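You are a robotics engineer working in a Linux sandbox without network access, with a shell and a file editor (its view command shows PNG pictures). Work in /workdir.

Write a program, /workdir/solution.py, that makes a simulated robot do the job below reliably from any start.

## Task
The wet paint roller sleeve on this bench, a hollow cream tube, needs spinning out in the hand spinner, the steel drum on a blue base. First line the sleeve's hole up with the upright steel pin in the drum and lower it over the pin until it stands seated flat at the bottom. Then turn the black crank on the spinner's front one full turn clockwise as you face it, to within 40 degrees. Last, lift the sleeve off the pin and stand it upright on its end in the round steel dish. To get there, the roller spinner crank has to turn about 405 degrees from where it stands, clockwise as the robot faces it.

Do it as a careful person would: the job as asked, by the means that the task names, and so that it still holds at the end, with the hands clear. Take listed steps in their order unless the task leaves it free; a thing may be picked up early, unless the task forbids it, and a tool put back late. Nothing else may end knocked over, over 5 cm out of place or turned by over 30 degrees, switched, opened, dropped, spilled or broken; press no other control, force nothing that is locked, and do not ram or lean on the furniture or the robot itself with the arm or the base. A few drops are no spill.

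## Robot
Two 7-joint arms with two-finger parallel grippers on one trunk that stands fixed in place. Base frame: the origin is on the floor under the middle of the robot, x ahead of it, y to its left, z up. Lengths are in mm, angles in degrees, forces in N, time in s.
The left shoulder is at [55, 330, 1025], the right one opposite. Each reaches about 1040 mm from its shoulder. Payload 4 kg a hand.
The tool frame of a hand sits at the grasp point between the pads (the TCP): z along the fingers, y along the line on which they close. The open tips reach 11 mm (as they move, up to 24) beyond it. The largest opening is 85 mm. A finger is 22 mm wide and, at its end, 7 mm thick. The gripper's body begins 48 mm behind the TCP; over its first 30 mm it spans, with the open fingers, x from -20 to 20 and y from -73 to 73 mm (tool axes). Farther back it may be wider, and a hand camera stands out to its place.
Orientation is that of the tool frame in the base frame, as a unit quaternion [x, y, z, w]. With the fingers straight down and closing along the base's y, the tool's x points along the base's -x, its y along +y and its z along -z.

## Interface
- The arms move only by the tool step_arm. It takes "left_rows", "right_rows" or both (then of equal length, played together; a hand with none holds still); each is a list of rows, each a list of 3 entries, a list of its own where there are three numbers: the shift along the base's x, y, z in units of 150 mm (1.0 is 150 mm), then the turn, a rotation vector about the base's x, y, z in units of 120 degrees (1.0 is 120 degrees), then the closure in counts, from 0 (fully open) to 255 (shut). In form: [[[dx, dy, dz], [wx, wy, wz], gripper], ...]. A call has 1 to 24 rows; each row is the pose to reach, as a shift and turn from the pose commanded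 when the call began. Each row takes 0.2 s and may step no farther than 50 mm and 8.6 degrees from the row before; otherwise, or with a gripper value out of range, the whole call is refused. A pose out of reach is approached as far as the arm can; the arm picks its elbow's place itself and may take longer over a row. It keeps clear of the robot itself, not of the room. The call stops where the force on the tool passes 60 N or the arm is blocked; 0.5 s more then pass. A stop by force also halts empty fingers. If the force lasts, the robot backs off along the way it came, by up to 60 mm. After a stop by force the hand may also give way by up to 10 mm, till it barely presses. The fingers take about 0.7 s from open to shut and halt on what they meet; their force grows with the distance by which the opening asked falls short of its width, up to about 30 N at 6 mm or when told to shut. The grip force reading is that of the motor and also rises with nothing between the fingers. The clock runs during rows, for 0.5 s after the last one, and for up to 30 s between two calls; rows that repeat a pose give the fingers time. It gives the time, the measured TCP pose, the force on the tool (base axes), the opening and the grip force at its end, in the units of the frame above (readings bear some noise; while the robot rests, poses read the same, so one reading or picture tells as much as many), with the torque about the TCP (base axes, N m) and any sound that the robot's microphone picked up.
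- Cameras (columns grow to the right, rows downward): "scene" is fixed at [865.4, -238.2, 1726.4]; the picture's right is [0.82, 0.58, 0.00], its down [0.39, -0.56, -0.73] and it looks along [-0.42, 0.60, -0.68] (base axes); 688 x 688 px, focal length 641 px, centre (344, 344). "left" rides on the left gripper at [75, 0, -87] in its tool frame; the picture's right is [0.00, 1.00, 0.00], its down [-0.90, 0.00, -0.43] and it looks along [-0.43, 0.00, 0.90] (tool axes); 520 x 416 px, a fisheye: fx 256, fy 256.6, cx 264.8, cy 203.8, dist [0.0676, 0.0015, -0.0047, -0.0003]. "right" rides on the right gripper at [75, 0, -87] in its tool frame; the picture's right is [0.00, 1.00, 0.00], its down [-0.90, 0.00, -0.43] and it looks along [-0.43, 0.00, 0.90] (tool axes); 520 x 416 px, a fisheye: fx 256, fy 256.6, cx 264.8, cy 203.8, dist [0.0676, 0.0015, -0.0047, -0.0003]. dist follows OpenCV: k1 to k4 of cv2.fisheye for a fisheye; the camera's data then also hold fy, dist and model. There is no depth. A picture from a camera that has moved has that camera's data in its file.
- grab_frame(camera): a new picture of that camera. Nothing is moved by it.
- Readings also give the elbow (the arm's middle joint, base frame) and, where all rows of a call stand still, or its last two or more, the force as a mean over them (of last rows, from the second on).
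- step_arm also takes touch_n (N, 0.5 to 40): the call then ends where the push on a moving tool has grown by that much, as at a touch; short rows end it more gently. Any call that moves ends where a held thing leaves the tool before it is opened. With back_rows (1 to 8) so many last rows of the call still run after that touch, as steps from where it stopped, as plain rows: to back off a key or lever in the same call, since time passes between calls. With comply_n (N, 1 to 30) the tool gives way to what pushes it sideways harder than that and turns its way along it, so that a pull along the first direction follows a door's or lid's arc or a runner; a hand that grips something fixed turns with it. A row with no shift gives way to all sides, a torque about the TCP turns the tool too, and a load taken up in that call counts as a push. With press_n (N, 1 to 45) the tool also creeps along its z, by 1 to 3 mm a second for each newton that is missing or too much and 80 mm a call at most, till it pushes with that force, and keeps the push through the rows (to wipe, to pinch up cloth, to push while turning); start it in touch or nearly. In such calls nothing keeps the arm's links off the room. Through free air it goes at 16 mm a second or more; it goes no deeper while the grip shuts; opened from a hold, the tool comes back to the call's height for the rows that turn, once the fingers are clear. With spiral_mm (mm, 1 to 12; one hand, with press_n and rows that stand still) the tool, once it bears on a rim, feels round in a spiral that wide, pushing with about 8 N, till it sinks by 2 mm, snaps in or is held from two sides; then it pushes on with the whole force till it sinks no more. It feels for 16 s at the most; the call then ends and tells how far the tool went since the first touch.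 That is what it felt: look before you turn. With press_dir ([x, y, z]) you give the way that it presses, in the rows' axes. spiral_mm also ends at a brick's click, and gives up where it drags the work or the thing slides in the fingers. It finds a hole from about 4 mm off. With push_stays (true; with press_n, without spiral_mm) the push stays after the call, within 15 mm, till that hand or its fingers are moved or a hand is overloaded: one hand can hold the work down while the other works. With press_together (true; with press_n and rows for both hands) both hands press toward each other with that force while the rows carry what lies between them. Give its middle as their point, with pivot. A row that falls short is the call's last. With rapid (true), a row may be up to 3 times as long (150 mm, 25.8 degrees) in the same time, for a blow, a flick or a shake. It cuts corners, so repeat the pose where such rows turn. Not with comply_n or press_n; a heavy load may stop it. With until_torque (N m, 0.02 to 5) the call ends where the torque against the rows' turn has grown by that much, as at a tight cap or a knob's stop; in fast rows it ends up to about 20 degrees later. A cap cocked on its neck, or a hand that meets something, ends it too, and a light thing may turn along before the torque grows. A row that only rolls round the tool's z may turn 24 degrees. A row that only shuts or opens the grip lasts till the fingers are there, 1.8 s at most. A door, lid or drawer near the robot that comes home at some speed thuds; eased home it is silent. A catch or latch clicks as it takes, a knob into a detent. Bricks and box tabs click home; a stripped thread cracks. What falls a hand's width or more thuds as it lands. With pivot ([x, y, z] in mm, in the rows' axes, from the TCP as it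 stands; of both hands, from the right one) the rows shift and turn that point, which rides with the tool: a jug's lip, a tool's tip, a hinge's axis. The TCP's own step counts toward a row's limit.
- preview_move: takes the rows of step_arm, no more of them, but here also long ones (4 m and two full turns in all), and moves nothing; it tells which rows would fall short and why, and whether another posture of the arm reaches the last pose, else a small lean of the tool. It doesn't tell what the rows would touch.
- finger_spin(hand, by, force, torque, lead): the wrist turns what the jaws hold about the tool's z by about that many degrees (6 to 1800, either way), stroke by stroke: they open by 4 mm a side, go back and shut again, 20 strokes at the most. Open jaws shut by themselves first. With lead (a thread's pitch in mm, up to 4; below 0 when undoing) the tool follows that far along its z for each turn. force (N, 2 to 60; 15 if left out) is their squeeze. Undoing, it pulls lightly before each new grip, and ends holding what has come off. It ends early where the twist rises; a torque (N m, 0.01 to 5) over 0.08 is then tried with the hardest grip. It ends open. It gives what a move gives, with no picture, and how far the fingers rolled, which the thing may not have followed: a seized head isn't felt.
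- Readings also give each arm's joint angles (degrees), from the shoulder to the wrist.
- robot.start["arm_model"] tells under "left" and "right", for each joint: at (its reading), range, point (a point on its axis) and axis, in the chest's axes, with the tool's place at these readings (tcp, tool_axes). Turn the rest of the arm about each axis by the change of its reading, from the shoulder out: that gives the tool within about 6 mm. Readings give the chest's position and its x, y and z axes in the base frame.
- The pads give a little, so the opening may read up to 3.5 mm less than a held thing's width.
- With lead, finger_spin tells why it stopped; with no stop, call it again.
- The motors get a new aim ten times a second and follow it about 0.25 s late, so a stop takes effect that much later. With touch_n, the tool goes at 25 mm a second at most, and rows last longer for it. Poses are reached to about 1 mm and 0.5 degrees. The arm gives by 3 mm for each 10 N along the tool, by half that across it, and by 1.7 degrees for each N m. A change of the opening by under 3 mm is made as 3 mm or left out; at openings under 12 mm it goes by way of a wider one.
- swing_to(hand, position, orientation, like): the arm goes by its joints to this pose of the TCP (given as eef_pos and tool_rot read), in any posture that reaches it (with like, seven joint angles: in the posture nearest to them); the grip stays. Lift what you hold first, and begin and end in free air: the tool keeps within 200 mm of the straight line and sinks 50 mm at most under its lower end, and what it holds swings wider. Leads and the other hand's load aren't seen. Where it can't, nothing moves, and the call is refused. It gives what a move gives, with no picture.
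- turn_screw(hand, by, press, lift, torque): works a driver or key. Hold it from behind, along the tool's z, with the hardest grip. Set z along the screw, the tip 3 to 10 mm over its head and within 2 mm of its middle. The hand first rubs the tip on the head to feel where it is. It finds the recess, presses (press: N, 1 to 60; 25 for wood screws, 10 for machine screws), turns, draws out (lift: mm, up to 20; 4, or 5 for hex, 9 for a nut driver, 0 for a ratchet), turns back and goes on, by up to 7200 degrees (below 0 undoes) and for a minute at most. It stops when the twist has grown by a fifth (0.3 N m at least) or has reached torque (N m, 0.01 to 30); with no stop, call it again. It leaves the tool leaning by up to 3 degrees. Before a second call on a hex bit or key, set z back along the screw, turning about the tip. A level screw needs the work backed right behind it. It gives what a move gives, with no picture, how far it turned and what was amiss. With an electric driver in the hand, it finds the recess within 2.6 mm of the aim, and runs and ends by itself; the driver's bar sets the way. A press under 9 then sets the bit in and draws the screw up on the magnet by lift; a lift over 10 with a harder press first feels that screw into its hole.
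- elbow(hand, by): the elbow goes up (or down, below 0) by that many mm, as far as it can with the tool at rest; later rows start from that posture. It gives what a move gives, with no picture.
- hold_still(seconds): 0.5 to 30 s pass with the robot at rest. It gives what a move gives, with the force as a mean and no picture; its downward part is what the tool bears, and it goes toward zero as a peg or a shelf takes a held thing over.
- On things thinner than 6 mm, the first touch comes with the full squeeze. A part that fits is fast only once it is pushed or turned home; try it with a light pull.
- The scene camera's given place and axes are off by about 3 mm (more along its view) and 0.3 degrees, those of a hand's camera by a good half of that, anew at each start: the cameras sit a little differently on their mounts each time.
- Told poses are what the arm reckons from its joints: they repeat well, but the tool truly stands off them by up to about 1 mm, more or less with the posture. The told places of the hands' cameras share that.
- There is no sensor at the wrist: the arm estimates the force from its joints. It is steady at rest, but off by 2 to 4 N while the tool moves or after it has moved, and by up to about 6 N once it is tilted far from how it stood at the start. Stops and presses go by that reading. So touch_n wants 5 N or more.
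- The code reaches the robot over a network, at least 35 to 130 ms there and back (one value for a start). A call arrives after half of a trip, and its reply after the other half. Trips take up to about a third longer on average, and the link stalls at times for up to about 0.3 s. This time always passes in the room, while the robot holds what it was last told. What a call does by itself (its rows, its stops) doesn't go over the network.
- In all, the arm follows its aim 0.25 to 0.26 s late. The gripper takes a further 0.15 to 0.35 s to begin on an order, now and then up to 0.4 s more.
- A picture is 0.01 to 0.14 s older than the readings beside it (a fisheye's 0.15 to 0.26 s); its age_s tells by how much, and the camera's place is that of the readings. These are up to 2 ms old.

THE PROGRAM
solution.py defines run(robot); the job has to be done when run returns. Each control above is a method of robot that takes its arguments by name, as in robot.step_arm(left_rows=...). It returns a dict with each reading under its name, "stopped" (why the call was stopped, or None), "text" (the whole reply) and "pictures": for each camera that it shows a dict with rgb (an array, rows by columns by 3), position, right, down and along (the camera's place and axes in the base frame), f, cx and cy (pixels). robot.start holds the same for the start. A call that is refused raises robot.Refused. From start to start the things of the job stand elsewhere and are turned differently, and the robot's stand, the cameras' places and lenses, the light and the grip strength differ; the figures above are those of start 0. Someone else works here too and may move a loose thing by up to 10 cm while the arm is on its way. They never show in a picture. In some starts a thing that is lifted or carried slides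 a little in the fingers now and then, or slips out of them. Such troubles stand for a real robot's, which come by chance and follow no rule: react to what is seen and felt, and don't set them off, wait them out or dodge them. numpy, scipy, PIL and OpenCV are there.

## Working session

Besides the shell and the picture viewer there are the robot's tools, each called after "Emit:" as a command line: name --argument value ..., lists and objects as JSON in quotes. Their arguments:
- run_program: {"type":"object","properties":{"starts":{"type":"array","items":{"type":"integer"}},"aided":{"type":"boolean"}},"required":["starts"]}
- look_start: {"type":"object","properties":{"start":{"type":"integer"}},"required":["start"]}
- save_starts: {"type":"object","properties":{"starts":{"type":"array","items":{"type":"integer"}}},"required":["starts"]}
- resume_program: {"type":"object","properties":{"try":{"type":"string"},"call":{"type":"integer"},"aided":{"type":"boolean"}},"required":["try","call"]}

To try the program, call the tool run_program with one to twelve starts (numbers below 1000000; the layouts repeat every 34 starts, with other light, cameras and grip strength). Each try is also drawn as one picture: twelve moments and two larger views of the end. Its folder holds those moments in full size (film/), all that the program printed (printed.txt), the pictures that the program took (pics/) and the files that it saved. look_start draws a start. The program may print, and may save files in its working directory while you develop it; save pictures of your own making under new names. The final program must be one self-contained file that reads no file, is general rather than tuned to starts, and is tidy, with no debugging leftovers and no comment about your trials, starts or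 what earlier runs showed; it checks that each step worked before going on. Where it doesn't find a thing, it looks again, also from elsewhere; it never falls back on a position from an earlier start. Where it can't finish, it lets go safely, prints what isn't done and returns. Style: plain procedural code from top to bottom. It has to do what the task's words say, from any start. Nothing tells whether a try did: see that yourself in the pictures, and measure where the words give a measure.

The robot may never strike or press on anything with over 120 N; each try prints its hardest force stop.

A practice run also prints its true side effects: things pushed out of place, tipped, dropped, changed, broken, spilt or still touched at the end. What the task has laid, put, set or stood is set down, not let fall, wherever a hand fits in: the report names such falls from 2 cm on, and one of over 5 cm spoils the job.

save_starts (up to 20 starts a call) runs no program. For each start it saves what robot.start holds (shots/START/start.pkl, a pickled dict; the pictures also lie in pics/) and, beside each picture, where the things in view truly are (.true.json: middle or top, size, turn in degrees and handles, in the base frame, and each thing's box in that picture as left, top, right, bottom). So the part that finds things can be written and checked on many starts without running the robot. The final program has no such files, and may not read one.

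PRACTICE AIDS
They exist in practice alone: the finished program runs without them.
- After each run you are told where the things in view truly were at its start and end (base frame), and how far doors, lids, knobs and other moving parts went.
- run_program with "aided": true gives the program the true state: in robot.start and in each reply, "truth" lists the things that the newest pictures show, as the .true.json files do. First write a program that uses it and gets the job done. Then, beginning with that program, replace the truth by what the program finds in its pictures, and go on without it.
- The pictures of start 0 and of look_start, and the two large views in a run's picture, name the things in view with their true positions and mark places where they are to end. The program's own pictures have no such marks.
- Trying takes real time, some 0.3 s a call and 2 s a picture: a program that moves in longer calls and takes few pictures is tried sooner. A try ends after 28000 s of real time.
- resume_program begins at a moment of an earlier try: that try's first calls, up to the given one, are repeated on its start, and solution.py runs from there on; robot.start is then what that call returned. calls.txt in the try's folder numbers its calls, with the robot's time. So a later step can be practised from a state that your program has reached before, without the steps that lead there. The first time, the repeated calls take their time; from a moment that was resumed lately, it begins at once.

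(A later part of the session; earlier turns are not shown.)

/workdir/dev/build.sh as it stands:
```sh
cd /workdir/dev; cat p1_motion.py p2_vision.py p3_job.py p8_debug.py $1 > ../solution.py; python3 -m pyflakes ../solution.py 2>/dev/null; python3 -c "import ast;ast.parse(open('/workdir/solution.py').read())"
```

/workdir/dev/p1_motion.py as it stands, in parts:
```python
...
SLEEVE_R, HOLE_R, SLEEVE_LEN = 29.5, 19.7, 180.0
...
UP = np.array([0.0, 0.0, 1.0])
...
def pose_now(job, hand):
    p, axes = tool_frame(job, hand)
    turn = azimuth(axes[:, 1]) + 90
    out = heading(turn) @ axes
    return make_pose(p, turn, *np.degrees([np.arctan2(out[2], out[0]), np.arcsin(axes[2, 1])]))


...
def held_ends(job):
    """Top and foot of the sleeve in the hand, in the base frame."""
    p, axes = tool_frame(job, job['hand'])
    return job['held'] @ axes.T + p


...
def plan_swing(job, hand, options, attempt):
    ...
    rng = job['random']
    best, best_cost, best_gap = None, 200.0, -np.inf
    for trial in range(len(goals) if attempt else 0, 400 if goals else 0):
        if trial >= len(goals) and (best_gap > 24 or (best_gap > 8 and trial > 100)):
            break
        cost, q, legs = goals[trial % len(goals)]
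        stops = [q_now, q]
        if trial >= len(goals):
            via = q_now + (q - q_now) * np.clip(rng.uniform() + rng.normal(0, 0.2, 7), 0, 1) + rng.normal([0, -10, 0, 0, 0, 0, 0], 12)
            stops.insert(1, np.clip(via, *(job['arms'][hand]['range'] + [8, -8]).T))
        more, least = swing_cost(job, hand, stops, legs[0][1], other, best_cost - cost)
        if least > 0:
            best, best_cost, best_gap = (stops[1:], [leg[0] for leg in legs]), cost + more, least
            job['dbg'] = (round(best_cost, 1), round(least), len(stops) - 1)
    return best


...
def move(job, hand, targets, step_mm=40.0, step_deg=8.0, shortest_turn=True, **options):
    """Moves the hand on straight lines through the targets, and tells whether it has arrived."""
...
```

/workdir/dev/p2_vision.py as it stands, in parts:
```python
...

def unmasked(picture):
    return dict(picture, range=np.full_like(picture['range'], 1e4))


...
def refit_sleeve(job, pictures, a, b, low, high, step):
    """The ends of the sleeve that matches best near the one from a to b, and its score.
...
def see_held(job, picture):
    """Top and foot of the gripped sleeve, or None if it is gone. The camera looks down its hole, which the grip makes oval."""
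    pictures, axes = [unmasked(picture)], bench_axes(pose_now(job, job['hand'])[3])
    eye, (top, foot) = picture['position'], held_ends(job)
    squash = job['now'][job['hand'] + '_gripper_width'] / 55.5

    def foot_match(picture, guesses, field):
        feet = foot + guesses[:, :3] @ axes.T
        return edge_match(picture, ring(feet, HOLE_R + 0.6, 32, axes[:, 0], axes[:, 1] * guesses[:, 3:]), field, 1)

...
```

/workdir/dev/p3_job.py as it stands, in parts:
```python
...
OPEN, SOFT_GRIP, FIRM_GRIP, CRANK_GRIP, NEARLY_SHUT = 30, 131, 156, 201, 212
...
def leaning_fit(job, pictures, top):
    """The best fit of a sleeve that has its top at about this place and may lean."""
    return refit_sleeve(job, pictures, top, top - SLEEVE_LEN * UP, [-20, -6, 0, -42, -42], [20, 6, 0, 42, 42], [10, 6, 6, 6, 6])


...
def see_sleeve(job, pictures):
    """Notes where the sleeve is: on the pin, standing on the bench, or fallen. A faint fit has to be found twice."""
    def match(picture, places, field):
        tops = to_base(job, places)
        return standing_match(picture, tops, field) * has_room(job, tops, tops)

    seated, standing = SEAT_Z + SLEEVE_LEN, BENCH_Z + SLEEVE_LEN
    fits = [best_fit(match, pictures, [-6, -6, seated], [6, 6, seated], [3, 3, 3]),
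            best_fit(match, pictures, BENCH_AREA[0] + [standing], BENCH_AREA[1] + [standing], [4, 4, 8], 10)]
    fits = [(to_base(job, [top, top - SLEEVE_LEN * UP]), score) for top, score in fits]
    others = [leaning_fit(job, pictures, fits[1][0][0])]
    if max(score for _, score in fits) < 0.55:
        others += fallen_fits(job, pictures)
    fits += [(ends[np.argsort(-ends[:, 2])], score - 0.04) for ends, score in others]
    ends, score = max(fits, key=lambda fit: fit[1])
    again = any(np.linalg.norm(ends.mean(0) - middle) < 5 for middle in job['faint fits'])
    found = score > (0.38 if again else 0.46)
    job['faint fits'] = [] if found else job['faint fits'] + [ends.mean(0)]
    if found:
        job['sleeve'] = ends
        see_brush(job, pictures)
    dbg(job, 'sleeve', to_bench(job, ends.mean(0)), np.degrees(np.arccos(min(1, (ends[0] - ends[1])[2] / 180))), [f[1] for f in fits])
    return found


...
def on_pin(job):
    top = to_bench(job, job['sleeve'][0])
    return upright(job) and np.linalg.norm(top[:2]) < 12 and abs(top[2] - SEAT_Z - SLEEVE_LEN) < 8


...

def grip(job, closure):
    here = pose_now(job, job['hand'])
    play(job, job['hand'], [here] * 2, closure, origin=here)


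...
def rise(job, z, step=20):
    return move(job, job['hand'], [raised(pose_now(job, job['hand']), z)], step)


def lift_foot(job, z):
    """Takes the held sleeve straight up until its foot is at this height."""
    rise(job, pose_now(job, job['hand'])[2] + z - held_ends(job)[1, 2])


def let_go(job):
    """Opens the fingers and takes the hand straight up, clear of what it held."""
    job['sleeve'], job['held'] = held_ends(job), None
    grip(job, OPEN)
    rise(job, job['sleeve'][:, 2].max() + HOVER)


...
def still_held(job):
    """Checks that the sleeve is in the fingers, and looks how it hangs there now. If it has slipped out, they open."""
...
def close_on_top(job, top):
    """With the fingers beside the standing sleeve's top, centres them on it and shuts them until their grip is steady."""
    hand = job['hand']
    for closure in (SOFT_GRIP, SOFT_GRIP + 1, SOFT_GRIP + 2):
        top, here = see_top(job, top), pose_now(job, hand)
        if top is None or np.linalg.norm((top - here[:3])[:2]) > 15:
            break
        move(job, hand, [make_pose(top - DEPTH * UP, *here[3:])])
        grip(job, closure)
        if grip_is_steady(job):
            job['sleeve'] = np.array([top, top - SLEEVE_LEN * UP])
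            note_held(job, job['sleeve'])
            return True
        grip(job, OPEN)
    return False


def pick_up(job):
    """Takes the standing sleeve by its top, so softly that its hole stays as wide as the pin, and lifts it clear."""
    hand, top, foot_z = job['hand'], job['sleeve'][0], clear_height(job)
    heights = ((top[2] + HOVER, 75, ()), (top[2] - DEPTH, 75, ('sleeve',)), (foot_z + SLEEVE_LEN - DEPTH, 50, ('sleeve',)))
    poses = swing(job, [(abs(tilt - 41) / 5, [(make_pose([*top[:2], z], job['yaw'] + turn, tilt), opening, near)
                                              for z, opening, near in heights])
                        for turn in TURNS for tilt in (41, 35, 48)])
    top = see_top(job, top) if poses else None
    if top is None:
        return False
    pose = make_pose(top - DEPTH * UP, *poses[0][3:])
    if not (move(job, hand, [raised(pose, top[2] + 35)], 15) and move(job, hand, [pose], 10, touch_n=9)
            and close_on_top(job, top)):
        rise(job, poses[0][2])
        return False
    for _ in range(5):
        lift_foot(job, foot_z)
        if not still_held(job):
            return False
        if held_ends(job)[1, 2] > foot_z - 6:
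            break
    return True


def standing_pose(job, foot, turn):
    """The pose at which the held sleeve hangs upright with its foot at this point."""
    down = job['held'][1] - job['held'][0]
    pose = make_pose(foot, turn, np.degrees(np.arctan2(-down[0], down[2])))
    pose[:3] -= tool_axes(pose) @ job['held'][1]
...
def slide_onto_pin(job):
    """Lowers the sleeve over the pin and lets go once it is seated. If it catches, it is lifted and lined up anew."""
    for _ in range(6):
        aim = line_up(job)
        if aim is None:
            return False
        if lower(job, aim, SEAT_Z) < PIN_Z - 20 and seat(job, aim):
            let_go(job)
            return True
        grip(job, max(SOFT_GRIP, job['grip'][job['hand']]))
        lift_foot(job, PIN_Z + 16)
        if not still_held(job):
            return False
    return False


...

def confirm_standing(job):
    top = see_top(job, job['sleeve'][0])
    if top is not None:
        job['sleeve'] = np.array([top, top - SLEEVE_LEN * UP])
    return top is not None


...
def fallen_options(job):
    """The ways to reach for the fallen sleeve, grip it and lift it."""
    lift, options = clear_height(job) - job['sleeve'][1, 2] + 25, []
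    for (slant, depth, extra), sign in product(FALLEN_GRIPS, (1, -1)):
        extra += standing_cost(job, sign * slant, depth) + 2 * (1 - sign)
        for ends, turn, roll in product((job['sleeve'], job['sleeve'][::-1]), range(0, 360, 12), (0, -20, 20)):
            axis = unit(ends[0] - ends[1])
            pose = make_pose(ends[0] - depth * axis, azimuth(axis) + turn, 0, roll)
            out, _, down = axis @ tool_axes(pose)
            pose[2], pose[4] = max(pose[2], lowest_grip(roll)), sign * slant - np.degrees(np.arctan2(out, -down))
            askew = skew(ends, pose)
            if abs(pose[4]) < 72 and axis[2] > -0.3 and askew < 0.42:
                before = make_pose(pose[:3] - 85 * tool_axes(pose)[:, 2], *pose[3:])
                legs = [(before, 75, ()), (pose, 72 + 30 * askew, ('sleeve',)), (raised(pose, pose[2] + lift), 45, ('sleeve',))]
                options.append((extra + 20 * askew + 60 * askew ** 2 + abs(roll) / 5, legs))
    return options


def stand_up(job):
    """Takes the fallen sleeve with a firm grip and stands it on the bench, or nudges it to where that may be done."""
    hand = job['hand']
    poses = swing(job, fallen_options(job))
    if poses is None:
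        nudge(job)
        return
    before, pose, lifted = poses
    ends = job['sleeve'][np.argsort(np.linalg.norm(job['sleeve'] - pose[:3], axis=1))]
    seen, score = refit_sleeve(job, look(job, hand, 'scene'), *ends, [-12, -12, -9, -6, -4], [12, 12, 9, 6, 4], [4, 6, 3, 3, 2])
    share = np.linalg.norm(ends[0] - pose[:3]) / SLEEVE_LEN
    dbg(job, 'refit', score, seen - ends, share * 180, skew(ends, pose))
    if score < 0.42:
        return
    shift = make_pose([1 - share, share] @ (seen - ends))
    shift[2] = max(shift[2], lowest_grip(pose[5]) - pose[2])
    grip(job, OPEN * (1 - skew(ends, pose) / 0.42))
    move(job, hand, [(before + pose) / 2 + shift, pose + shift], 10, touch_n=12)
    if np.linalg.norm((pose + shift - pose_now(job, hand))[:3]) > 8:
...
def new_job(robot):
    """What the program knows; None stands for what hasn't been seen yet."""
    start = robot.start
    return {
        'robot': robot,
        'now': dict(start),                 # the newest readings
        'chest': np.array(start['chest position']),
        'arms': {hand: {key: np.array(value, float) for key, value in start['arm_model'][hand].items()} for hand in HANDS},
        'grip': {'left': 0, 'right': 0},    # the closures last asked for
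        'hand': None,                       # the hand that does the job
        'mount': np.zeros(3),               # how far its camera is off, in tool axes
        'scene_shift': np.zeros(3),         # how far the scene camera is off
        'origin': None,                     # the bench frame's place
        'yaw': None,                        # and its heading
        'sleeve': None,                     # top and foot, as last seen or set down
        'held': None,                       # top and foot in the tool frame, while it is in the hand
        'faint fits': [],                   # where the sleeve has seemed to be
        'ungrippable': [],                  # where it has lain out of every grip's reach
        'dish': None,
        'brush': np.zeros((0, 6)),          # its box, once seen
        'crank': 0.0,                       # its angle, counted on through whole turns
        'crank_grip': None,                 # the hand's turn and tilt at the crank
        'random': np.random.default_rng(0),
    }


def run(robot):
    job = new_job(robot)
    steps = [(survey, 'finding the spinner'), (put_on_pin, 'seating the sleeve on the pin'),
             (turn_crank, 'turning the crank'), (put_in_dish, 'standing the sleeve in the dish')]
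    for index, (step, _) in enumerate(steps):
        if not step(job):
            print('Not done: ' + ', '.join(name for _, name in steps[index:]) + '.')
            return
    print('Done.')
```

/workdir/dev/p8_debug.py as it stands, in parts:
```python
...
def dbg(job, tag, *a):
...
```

View /workdir/dev/v.jpg

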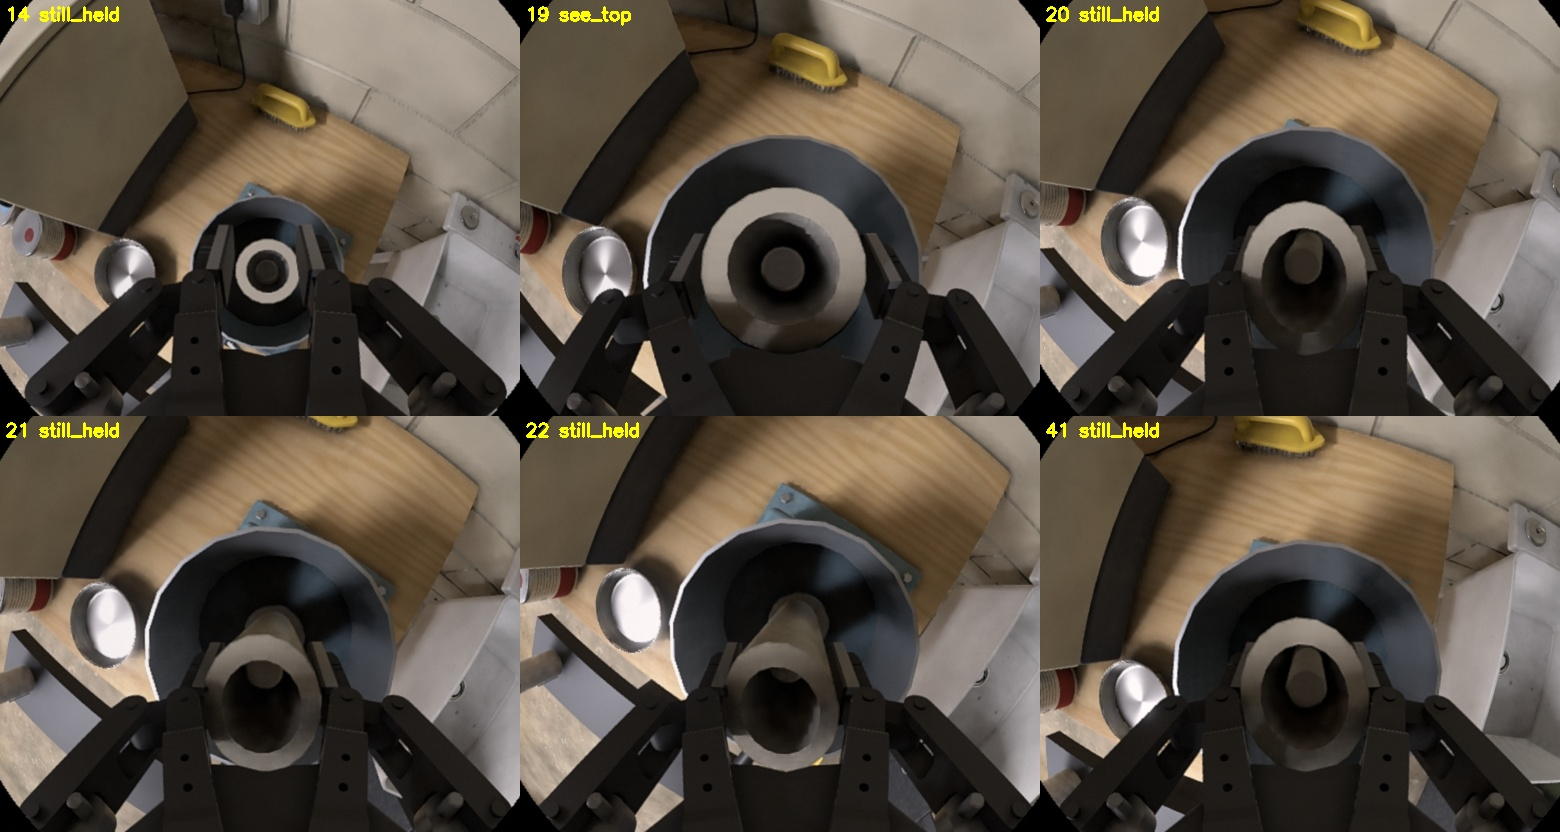

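```bash
cd /workdir/dev; python3 - <<'E'
def sub(f,pairs):
    s=open(f).read()
    for a,b in pairs:
        assert s.count(a)==1,(f,a,s.count(a))
        s=s.replace(a,b)
    open(f,'w').write(s)
sub('p3_job.py',[
("    rise(job, pose_now(job, job['hand'])[2] + z - held_ends(job)[1, 2])","    return rise(job, pose_now(job, job['hand'])[2] + z - held_ends(job)[1, 2])"),
("    for closure in (SOFT_GRIP, SOFT_GRIP + 1, SOFT_GRIP + 2):","    for closure in range(job['soft_grip'], job['soft_grip'] + 3):"),
('''so softly that its hole stays as wide as the pin, and lifts it clear."""''','''so softly that its hole stays as wide as the pin, and lifts it clear.

    If it sticks all the same, it is put back, to be taken more softly next time."""'''),
("""    for _ in range(5):
        lift_foot(job, foot_z)
        if not still_held(job):
            return False
        if held_ends(job)[1, 2] > foot_z - 6:
            break
    return True
""","""    for _ in range(5):
        risen = lift_foot(job, foot_z)
        if not still_held(job):
            return False
        if held_ends(job)[1, 2] > foot_z - 6:
            return True
        if not risen and held_ends(job)[1, 2] < foot_z - 30:
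            break
    move(job, hand, [pose], 10, 3, touch_n=15)
    let_go(job)
    job['soft_grip'] = max(job['soft_grip'] - 2, SOFT_GRIP - 4)
    return False
"""),
("max(SOFT_GRIP, job['grip'][job['hand']])","max(job['soft_grip'], job['grip'][job['hand']])"),
("        'hand': None,   ","        'soft_grip': SOFT_GRIP,             # the closure for a sleeve that has to slide on the pin\n        'hand': None,   "),
])
s=open('p3_job.py').read().replace("'faint fits'","'faint_fits'");open('p3_job.py','w').write(s)
E
cat > p9_stick.py <<'E'

_close = close_on_top
ST = []
def close_on_top(job, top):
    r = _close(job, top)
    if r and on_pin(job) and len(ST) < 2:
        ST.append(1); grip(job, FIRM_GRIP + 10); dbg(job, 'TIGHT')
    return r
def turn_crank(job): return True
E
sh build.sh p9_stick.py
```

```text
(no output)
```

Emit:
run_program --starts '[35,20]' --aided true

```text
start 35: the program ran to its end; ended at 114 s after 77 calls; force stops 0; side effects: none; picture: runs/030_start35/film.png
truly, at the start (base frame, mm): wet roller sleeve middle [654.0, -369.0, 970.0], turned -25.0 degrees; roller spinner spindle floor top [437.0, -522.0, 1002.0], turned -135.0 degrees; roller spinner crank middle [313.0, -431.0, 999.0], turned to -45.0 degrees (shut 0.0, open 360.0); steel parts dish middle [539.0, -155.0, 901.0], turned 40.0 degrees; roller spinner spindle middle [437.0, -522.0, 1039.0], turned to -180.0 degrees (shut 0.0, open 360.0); paint shaker timer dial middle [621.0, -161.0, 1160.0], turned to 0.0 degrees (shut 0.0, open 240.0); paint shaker stop button middle [610.0, -186.0, 1070.0], slid to -0.0 (shut 0.0, open 4.0); paint shaker start button middle [646.0, -151.0, 1070.0], slid to -0.0 (shut 0.0, open 4.0); barn red paint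 can middle [628.0, -34.0, 941.0], turned -135.0 degrees; paint shaker door middle [773.0, -20.0, 1131.0], turned to 0.0 degrees (shut 0.0, open 110.0)
truly, at the end (base frame, mm): wet roller sleeve middle [540.0, -154.0, 984.0], turned -7.0 degrees; roller spinner spindle floor top [437.0, -522.0, 1002.0], turned -135.0 degrees; roller spinner crank middle [313.0, -431.0, 999.0], turned to -45.7 degrees (shut 0.0, open 360.0); steel parts dish middle [539.0, -155.0, 901.0], turned 40.0 degrees; paint shaker timer dial middle [621.0, -161.0, 1160.0], turned to 0.0 degrees (shut 0.0, open 240.0); paint shaker stop button middle [610.0, -186.0, 1070.0], slid to -0.0 (shut 0.0, open 4.0); paint shaker start button middle [646.0, -151.0, 1070.0], slid to -0.0 (shut 0.0, open 4.0); paint shaker door middle [773.0, -20.0, 1131.0], turned to 0.0 degrees (shut 0.0, open 110.0); barn red paint can middle [628.0, -34.0, 941.0], turned -135.0 degrees; paint shaker clamp plate middle [900.0, -143.0, 1177.0], slid to 0.0 (shut 0.0, open 50.0); paint shaker cradle middle [900.0, -143.0, 1084.0], slid to -0.0 (shut -12.0, open 12.0); sky blue paint can middle [720.0, 58.0, 941.0], turned -135.0 degrees; roller spinner spindle middle [437.0, -522.0, 1039.0], turned to -183.0 degrees (shut 0.0, open 360.0)
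truly, parts that move: roller spinner crank turns from 0 (shut) to 360 (open) degrees: -45 at the start, -45.7 to -45 on the way, -45.7 at the end; roller spinner spindle turns from 0 (shut) to 360 (open) degrees: -180 at the start, -183 to -180 on the way, -183 at the end; paint shaker timer dial turns from 0 (shut) to 240 (open) degrees: 0 at the start, 0 to 0 on the way, 0 at the end; paint shaker stop button slides from 0 (shut) to 4 (open) mm: -0 at the start, -0 to -0 on the way, -0 at the end; paint shaker start button slides from 0 (shut) to 4 (open) mm: -0 at the start, -0 to -0 on the way, -0 at the end; paint shaker door turns from 0 (shut) to 110 (open) degrees: 0 at the start, 0 to 0 on the way, 0 at the end; paint shaker cradle slides from -12 (shut) to 12 (open) mm: -0 at the start, -0 to -0 on the way, -0 at the end; paint shaker clamp plate slides from 0 (shut) to 50 (open) mm: 0 at the start, 0 to 0 on the way, 0 at the end
Done. lost 0

start 20: the program ran to its end; ended at 111 s after 75 calls; force stops 0; side effects: none; picture: runs/030_start20/film.png
truly, at the start (base frame, mm): wet roller sleeve middle [893.0, -79.0, 970.0], turned -71.0 degrees; roller spinner spindle floor top [678.0, -260.0, 1002.0], turned -90.0 degrees; roller spinner crank middle [526.0, -284.0, 999.0], turned to -45.0 degrees (shut 0.0, open 360.0); steel parts dish middle [501.0, -57.0, 901.0], turned -148.0 degrees; paint shaker timer dial middle [553.0, 125.0, 1160.0], turned to 0.0 degrees (shut 0.0, open 240.0); paint shaker stop button middle [563.0, 100.0, 1070.0], slid to -0.0 (shut 0.0, open 4.0); paint shaker start button middle [563.0, 150.0, 1070.0], slid to -0.0 (shut 0.0, open 4.0); barn red paint can middle [468.0, 220.0, 941.0],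 turned -90.0 degrees; paint shaker door middle [561.0, 332.0, 1131.0], turned to 0.0 degrees (shut 0.0, open 110.0); roller spinner spindle middle [678.0, -260.0, 1039.0], turned to -180.0 degrees (shut 0.0, open 360.0); sky blue paint can middle [468.0, 350.0, 941.0], turned -90.0 degrees
truly, at the end (base frame, mm): wet roller sleeve middle [502.0, -55.0, 984.0], turned -7.0 degrees; roller spinner spindle floor top [678.0, -260.0, 1002.0], turned -90.0 degrees; roller spinner crank middle [526.0, -285.0, 997.0], turned to -42.1 degrees (shut 0.0, open 360.0); steel parts dish middle [501.0, -57.0, 901.0], turned -148.0 degrees; paint shaker timer dial middle [553.0, 125.0, 1160.0], turned to 0.0 degrees (shut 0.0, open 240.0); paint shaker stop button middle [563.0, 100.0, 1070.0], slid to -0.0 (shut 0.0, open 4.0); paint shaker start button middle [563.0, 150.0, 1070.0], slid to -0.0 (shut 0.0, open 4.0); paint shaker door middle [561.0, 332.0, 1131.0], turned to 0.0 degrees (shut 0.0, open 110.0); barn red paint can middle [468.0, 220.0, 941.0], turned -90.0 degrees; roller spinner spindle middle [678.0, -260.0, 1039.0], turned to -168.5 degrees (shut 0.0, open 360.0); sky blue paint can middle [468.0, 350.0, 941.0], turned -90.0 degrees; paint shaker handle middle [738.0, 297.0, 1341.0], turned to 0.0 degrees (shut 0.0, open 1440.0)
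truly, parts that move: roller spinner crank turns from 0 (shut) to 360 (open) degrees: -45 at the start, -45 to -42.1 on the way, -42.1 at the end; paint shaker timer dial turns from 0 (shut) to 240 (open) degrees: 0 at the start, 0 to 0 on the way, 0 at the end; paint shaker stop button slides from 0 (shut) to 4 (open) mm: -0 at the start, -0 to -0 on the way, -0 at the end; paint shaker start button slides from 0 (shut) to 4 (open) mm: -0 at the start, -0 to -0 on the way, -0 at the end; paint shaker door turns from 0 (shut) to 110 (open) degrees: 0 at the start, 0 to 0 on the way, 0 at the end; roller spinner spindle turns from 0 (shut) to 360 (open) degrees: -180 at the start, -180 to -168.5 on the way, -168.5 at the end; paint shaker cradle slides from -12 (shut) to 12 (open) mm: -0 at the start, -0 to -0 on the way, -0 at the end; paint shaker clamp plate slides from 0 (shut) to 50 (open) mm: 0 at the start, 0 to 0 on the way, 0 at the end
Done. lost 0
```

```bash
cd /workdir/runs; for s in 35 20; do echo == $s; sed -n '/TIGHT/,$p' 030_start$s/out.txt | grep -v -E "brush|dish|swing" | cut -c1-110 | head -30; done
```

```text
== 35
84 TIGHT
88 held [-0.6 -0.0 -5.0] 0.57 [1.7 0.5 -2.6 0.7] 0.73 w 37.6 16.7
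90 held [0.2 0.2 -0.1] 0.58 [0.2 0.2 2.6 0.7] 0.73 w 37.6 16.2
92 carry ((4.6 18 4) 60.0 40.5)
99 held [0.0 -0.2 -2.3] 0.61 [0.2 0.1 -2.4 0.8] 0.75 w 39.2 13.1
105 stop row 9 (right hand): the force on the tool changed w 39.2 13.9
105 lowered 891.3 F [-1.4 -0.5 1.7] | true [-186.8 331.9 984.0] 0
106 held [0.3 -0.3 1.3] 0.60 [-1.2 0.1 -5.0 0.7] 0.69 w 39.2 13.2
110 top [-188.6 331.3 1073.9] 0.66 | true [0.3 0.8 -0.1]
Done.
== 20
80 TIGHT
83 held [2.2 0.6 -6.9] 0.61 [0.7 0.0 -3.2 0.7] 0.75 w 38.8 22.0
86 held [0.0 -0.5 0.5] 0.65 [0.1 -0.5 4.4 0.7] 0.75 w 38.8 22.1
89 carry ((0.90 28 7) 75.0 41.2)
95 held [-0.1 0.4 -2.5] 0.62 [-0.3 0.8 0.6 0.8] 0.75 w 40.5 16.7
102 stop row 9 (right hand): the force on the tool changed w 40.5 17.3
102 lowered 889.8 F [-1.3 0.4 2.4] | true [-177.0 204.1 984.0] 0
103 held [0.0 0.1 2.2] 0.65 [-0.5 0.7 0.0 0.7] 0.71 w 40.5 17.2
107 top [-177.7 203.1 1074.2] 0.63 | true [-0.7 -1.0 0.2]
Done.
```

```bash
cd /workdir/dev; cat > final.sh <<'E'
cd /workdir/dev; cat p1_motion.py p2_vision.py p3_job.py | grep -v "dbg" > ../solution.py; python3 -m pyflakes ../solution.py; python3 -c "import ast;ast.parse(open('/workdir/solution.py').read())"
E
sh final.sh; wc ../solution.py; awk 'length>125{print FILENAME": "FNR": "length}' ../solution.py; grep -n -i -E "truth|pickle|open\(|print|trial|start[0-9 ]" ../solution.py | cut -c1-140; python3 - <<'E'
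import ast,re
src=open('/workdir/solution.py').read();t=ast.parse(src)
for n in t.body:
    names=[n.name] if isinstance(n,ast.FunctionDef) else [x.id for x in ast.walk(n) if isinstance(x,ast.Name) and isinstance(x.ctx,ast.Store)]
    for k in names:
        if len(re.findall(r'\b'+k+r'\b',src))<2: print('unused',k)
    if isinstance(n,ast.FunctionDef):
        st={x.id for x in ast.walk(n) if isinstance(x,ast.Name) and isinstance(x.ctx,ast.Store)}|{a.arg for a in n.args.args}
        ld={x.id for x in ast.walk(n) if isinstance(x,ast.Name) and isinstance(x.ctx,ast.Load)}
        if st-ld-{'_'}: print(n.name,'unused',st-ld)
import builtins
g={};exec(src,g)
for n in t.body:
    if isinstance(n,ast.FunctionDef):
        st={x.id for x in ast.walk(n) if isinstance(x,ast.Name) and isinstance(x.ctx,ast.Store)}|{a.arg for a in ast.walk(n) if isinstance(a,ast.arg)}|{x.name for x in ast.walk(n) if isinstance(x,(ast.FunctionDef,ast.ExceptHandler))}
        ld={x.id for x in ast.walk(n) if isinstance(x,ast.Name) and isinstance(x.ctx,ast.Load)}
        u=[k for k in ld-st if k not in g and not hasattr(builtins,k)]
        if u: print(n.name,'undefined',u)
print([n.name for n in t.body if isinstance(n,ast.FunctionDef) and not ast.get_docstring(n)])
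print(set(re.findall(r"job\['(\w+)'\]",src))-set(re.findall(r"^        '(\w+)':",src,re.M)))
E
sed -n '/^def swing(/,/^def lens_curve/p' ../solution.py
```

```text
 1434  8980 67029 ../solution.py
../solution.py: 333: 134
../solution.py: 687: 127
../solution.py: 858: 128
../solution.py: 1256: 128
../solution.py: 1270: 128
327:    for trial in range(len(goals) if attempt else 0, 400 if goals else 0):
328:        if trial >= len(goals) and (best_gap > 24 or (best_gap > 8 and trial > 100)):
330:        cost, q, legs = goals[trial % len(goals)]
332:        if trial >= len(goals):
352:    for trial in range(2 * len(routes) + 400):
353:        if trial >= 2 * len(routes) and (best_gap > 15 or (best_gap > 4 and trial > 2 * len(routes) + 60)):
355:        extra, legs = routes[trial % len(routes)]
357:        if trial >= 2 * len(routes):
361:        elif trial < len(routes):
563:        trials = best[:, None] + size * around
564:        values = score(trials.reshape(-1, len(step)), field).reshape(len(best), -1)
565:        best = trials[np.arange(len(best)), values.argmax(1)]
1401:    start = robot.start
1432:            print('Not done: ' + ', '.join(name for _, name in steps[index:]) + '.')
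1434:    print('Done.')
unused run
['unit', 'wrap', 'heading', 'azimuth', 'bench_axes', 'to_base', 'to_bench', 'raised', 'tool_axes', 'tool_frame', 'pose_now', 'box_gap', 'joints', 'arm_now', 'other_arm', 'unmasked', 'sample', 'at_height', 'stroke', 'standing_match', 'on_pin', 'upright', 'in_dish', 'grip', 'squeeze', 'rise', 'note_held', 'confirm_standing', 'run']
{'pictures'}
def swing(job, options):
    """Swings the empty hand to the first pose of the best option and gives that option's poses, or None."""
    hand = job['hand']
    for attempt in range(4):
        plan = plan_swing(job, hand, options, attempt)
        if plan is None:
            return None
        stops, poses = plan
        for q in stops:
            p, axes = (poses[0][:3], tool_axes(poses[0])) if q is stops[-1] else forward(job, hand, q)[2:]
            try:
                job['now'].update(job['robot'].swing_to(hand=hand, position=p.tolist(), like=q.tolist(),
                                                        orientation=Rotation.from_matrix(axes).as_quat().tolist()))
            except job['robot'].Refused:
                break
            if job['now']['stopped']:
                break
        else:
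            return poses
    return None


def play(job, hand, poses, closure=None, origin=None, **options):
    """Plays the poses as the rows of one call, and gives the reason why that was cut short, or None."""
    if closure is not None:
        job['grip'][hand] = closure
    p, axes = tool_frame(job, hand) if origin is None else (origin[:3], tool_axes(origin))
    rows = [[((pose[:3] - p) / 150).tolist(),
             (Rotation.from_matrix(tool_axes(pose) @ axes.T).as_rotvec(degrees=True) / 120).tolist(),
             int(job['grip'][hand])] for pose in poses]
    try:
        reply = job['robot'].step_arm(**{hand + '_rows': rows}, **options)
    except job['robot'].Refused as refusal:
        return str(refusal)
    job['now'].update(reply)
    return reply['stopped']


def move(job, hand, targets, step_mm=40.0, step_deg=8.0, shortest_turn=True, **options):
    """Moves the hand on straight lines through the targets, and tells whether it has arrived."""
    poses, last = [], pose_now(job, hand)
    if shortest_turn:
        last[3] = targets[0][3] + wrap(last[3] - targets[0][3])
    for target in targets:
        poses += list(between(last, target, step_mm, step_deg))
        last = target
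    for part in np.array_split(np.array(poses), int(np.ceil(len(poses) / 24))):
        stopped = play(job, hand, part, **options)
        p, axes = tool_frame(job, hand)
        if stopped or np.linalg.norm(p - part[-1, :3]) > 8 or np.abs(axes - tool_axes(part[-1])).max() > 0.035:
            return False
    return True


# ---------------------------------------------------------------- seeing
def lens_curve(picture, angle):
python3.13: No module named pyflakes
```

```bash
cd /workdir/dev; sed -i 's/\btrial\b/draw/g' p1_motion.py; sed -i 's/\btrials\b/guesses/g' p2_vision.py; python3 - <<'E'
def sub(f,pairs):
    s=open(f).read()
    for a,b in pairs:
        assert s.count(a)==1,(f,a,s.count(a))
        s=s.replace(a,b)
    open(f,'w').write(s)
def doc(sig,text): return (sig+'\n',sig+'\n    """'+text+'"""\n')
sub('p1_motion.py',[
("Swings the empty hand to","Swings the hand to"),
(" + rng.normal([0, -10, 0, 0, 0, 0, 0], 12)\n","\n            via += rng.normal([0, -10, 0, 0, 0, 0, 0], 12)\n"),
])
sub('p2_vision.py',[
('"""Top and foot of the gripped sleeve, or None if it is gone. The camera looks down its hole, which the grip makes oval."""','"""Top and foot of the gripped sleeve, or None. The camera looks down its hole, which the grip makes oval."""'),
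doc("def unmasked(picture):","The picture with nothing counted as hidden."),
])
sub('p3_job.py',[
("""    return refit_sleeve(job, pictures, top, top - SLEEVE_LEN * UP, [-20""","""    return refit_sleeve(job, pictures, top, top - SLEEVE_LEN * UP,
                        [-20"""),
("""(pose, 72 + 30 * askew, ('sleeve',)), (raised""","""(pose, 72 + 30 * askew, ('sleeve',)),
                        (raised"""),
("""'scene'), *ends, [-12""","""'scene'), *ends,
                               [-12"""),
("        'chest': np.array","        'pictures': [],                     # the newest pictures of the work\n        'chest': np.array"),
doc("def confirm_standing(job):","Looks whether the sleeve still stands where the fingers have let go of it."),
doc("def run(robot):","Does the steps in their order. Each checks its own result, and ends with nothing in the hand even if it fails."),
doc("def grip(job, closure):","Opens or shuts the fingers, with the hand at rest."),
])
E
sh final.sh 2>&1 | grep -v pyflakes; awk 'length>125{print FNR": "length}' ../solution.py; grep -c dbg ../solution.py; cp ../solution.py final_v1.py
```

```text
0
```

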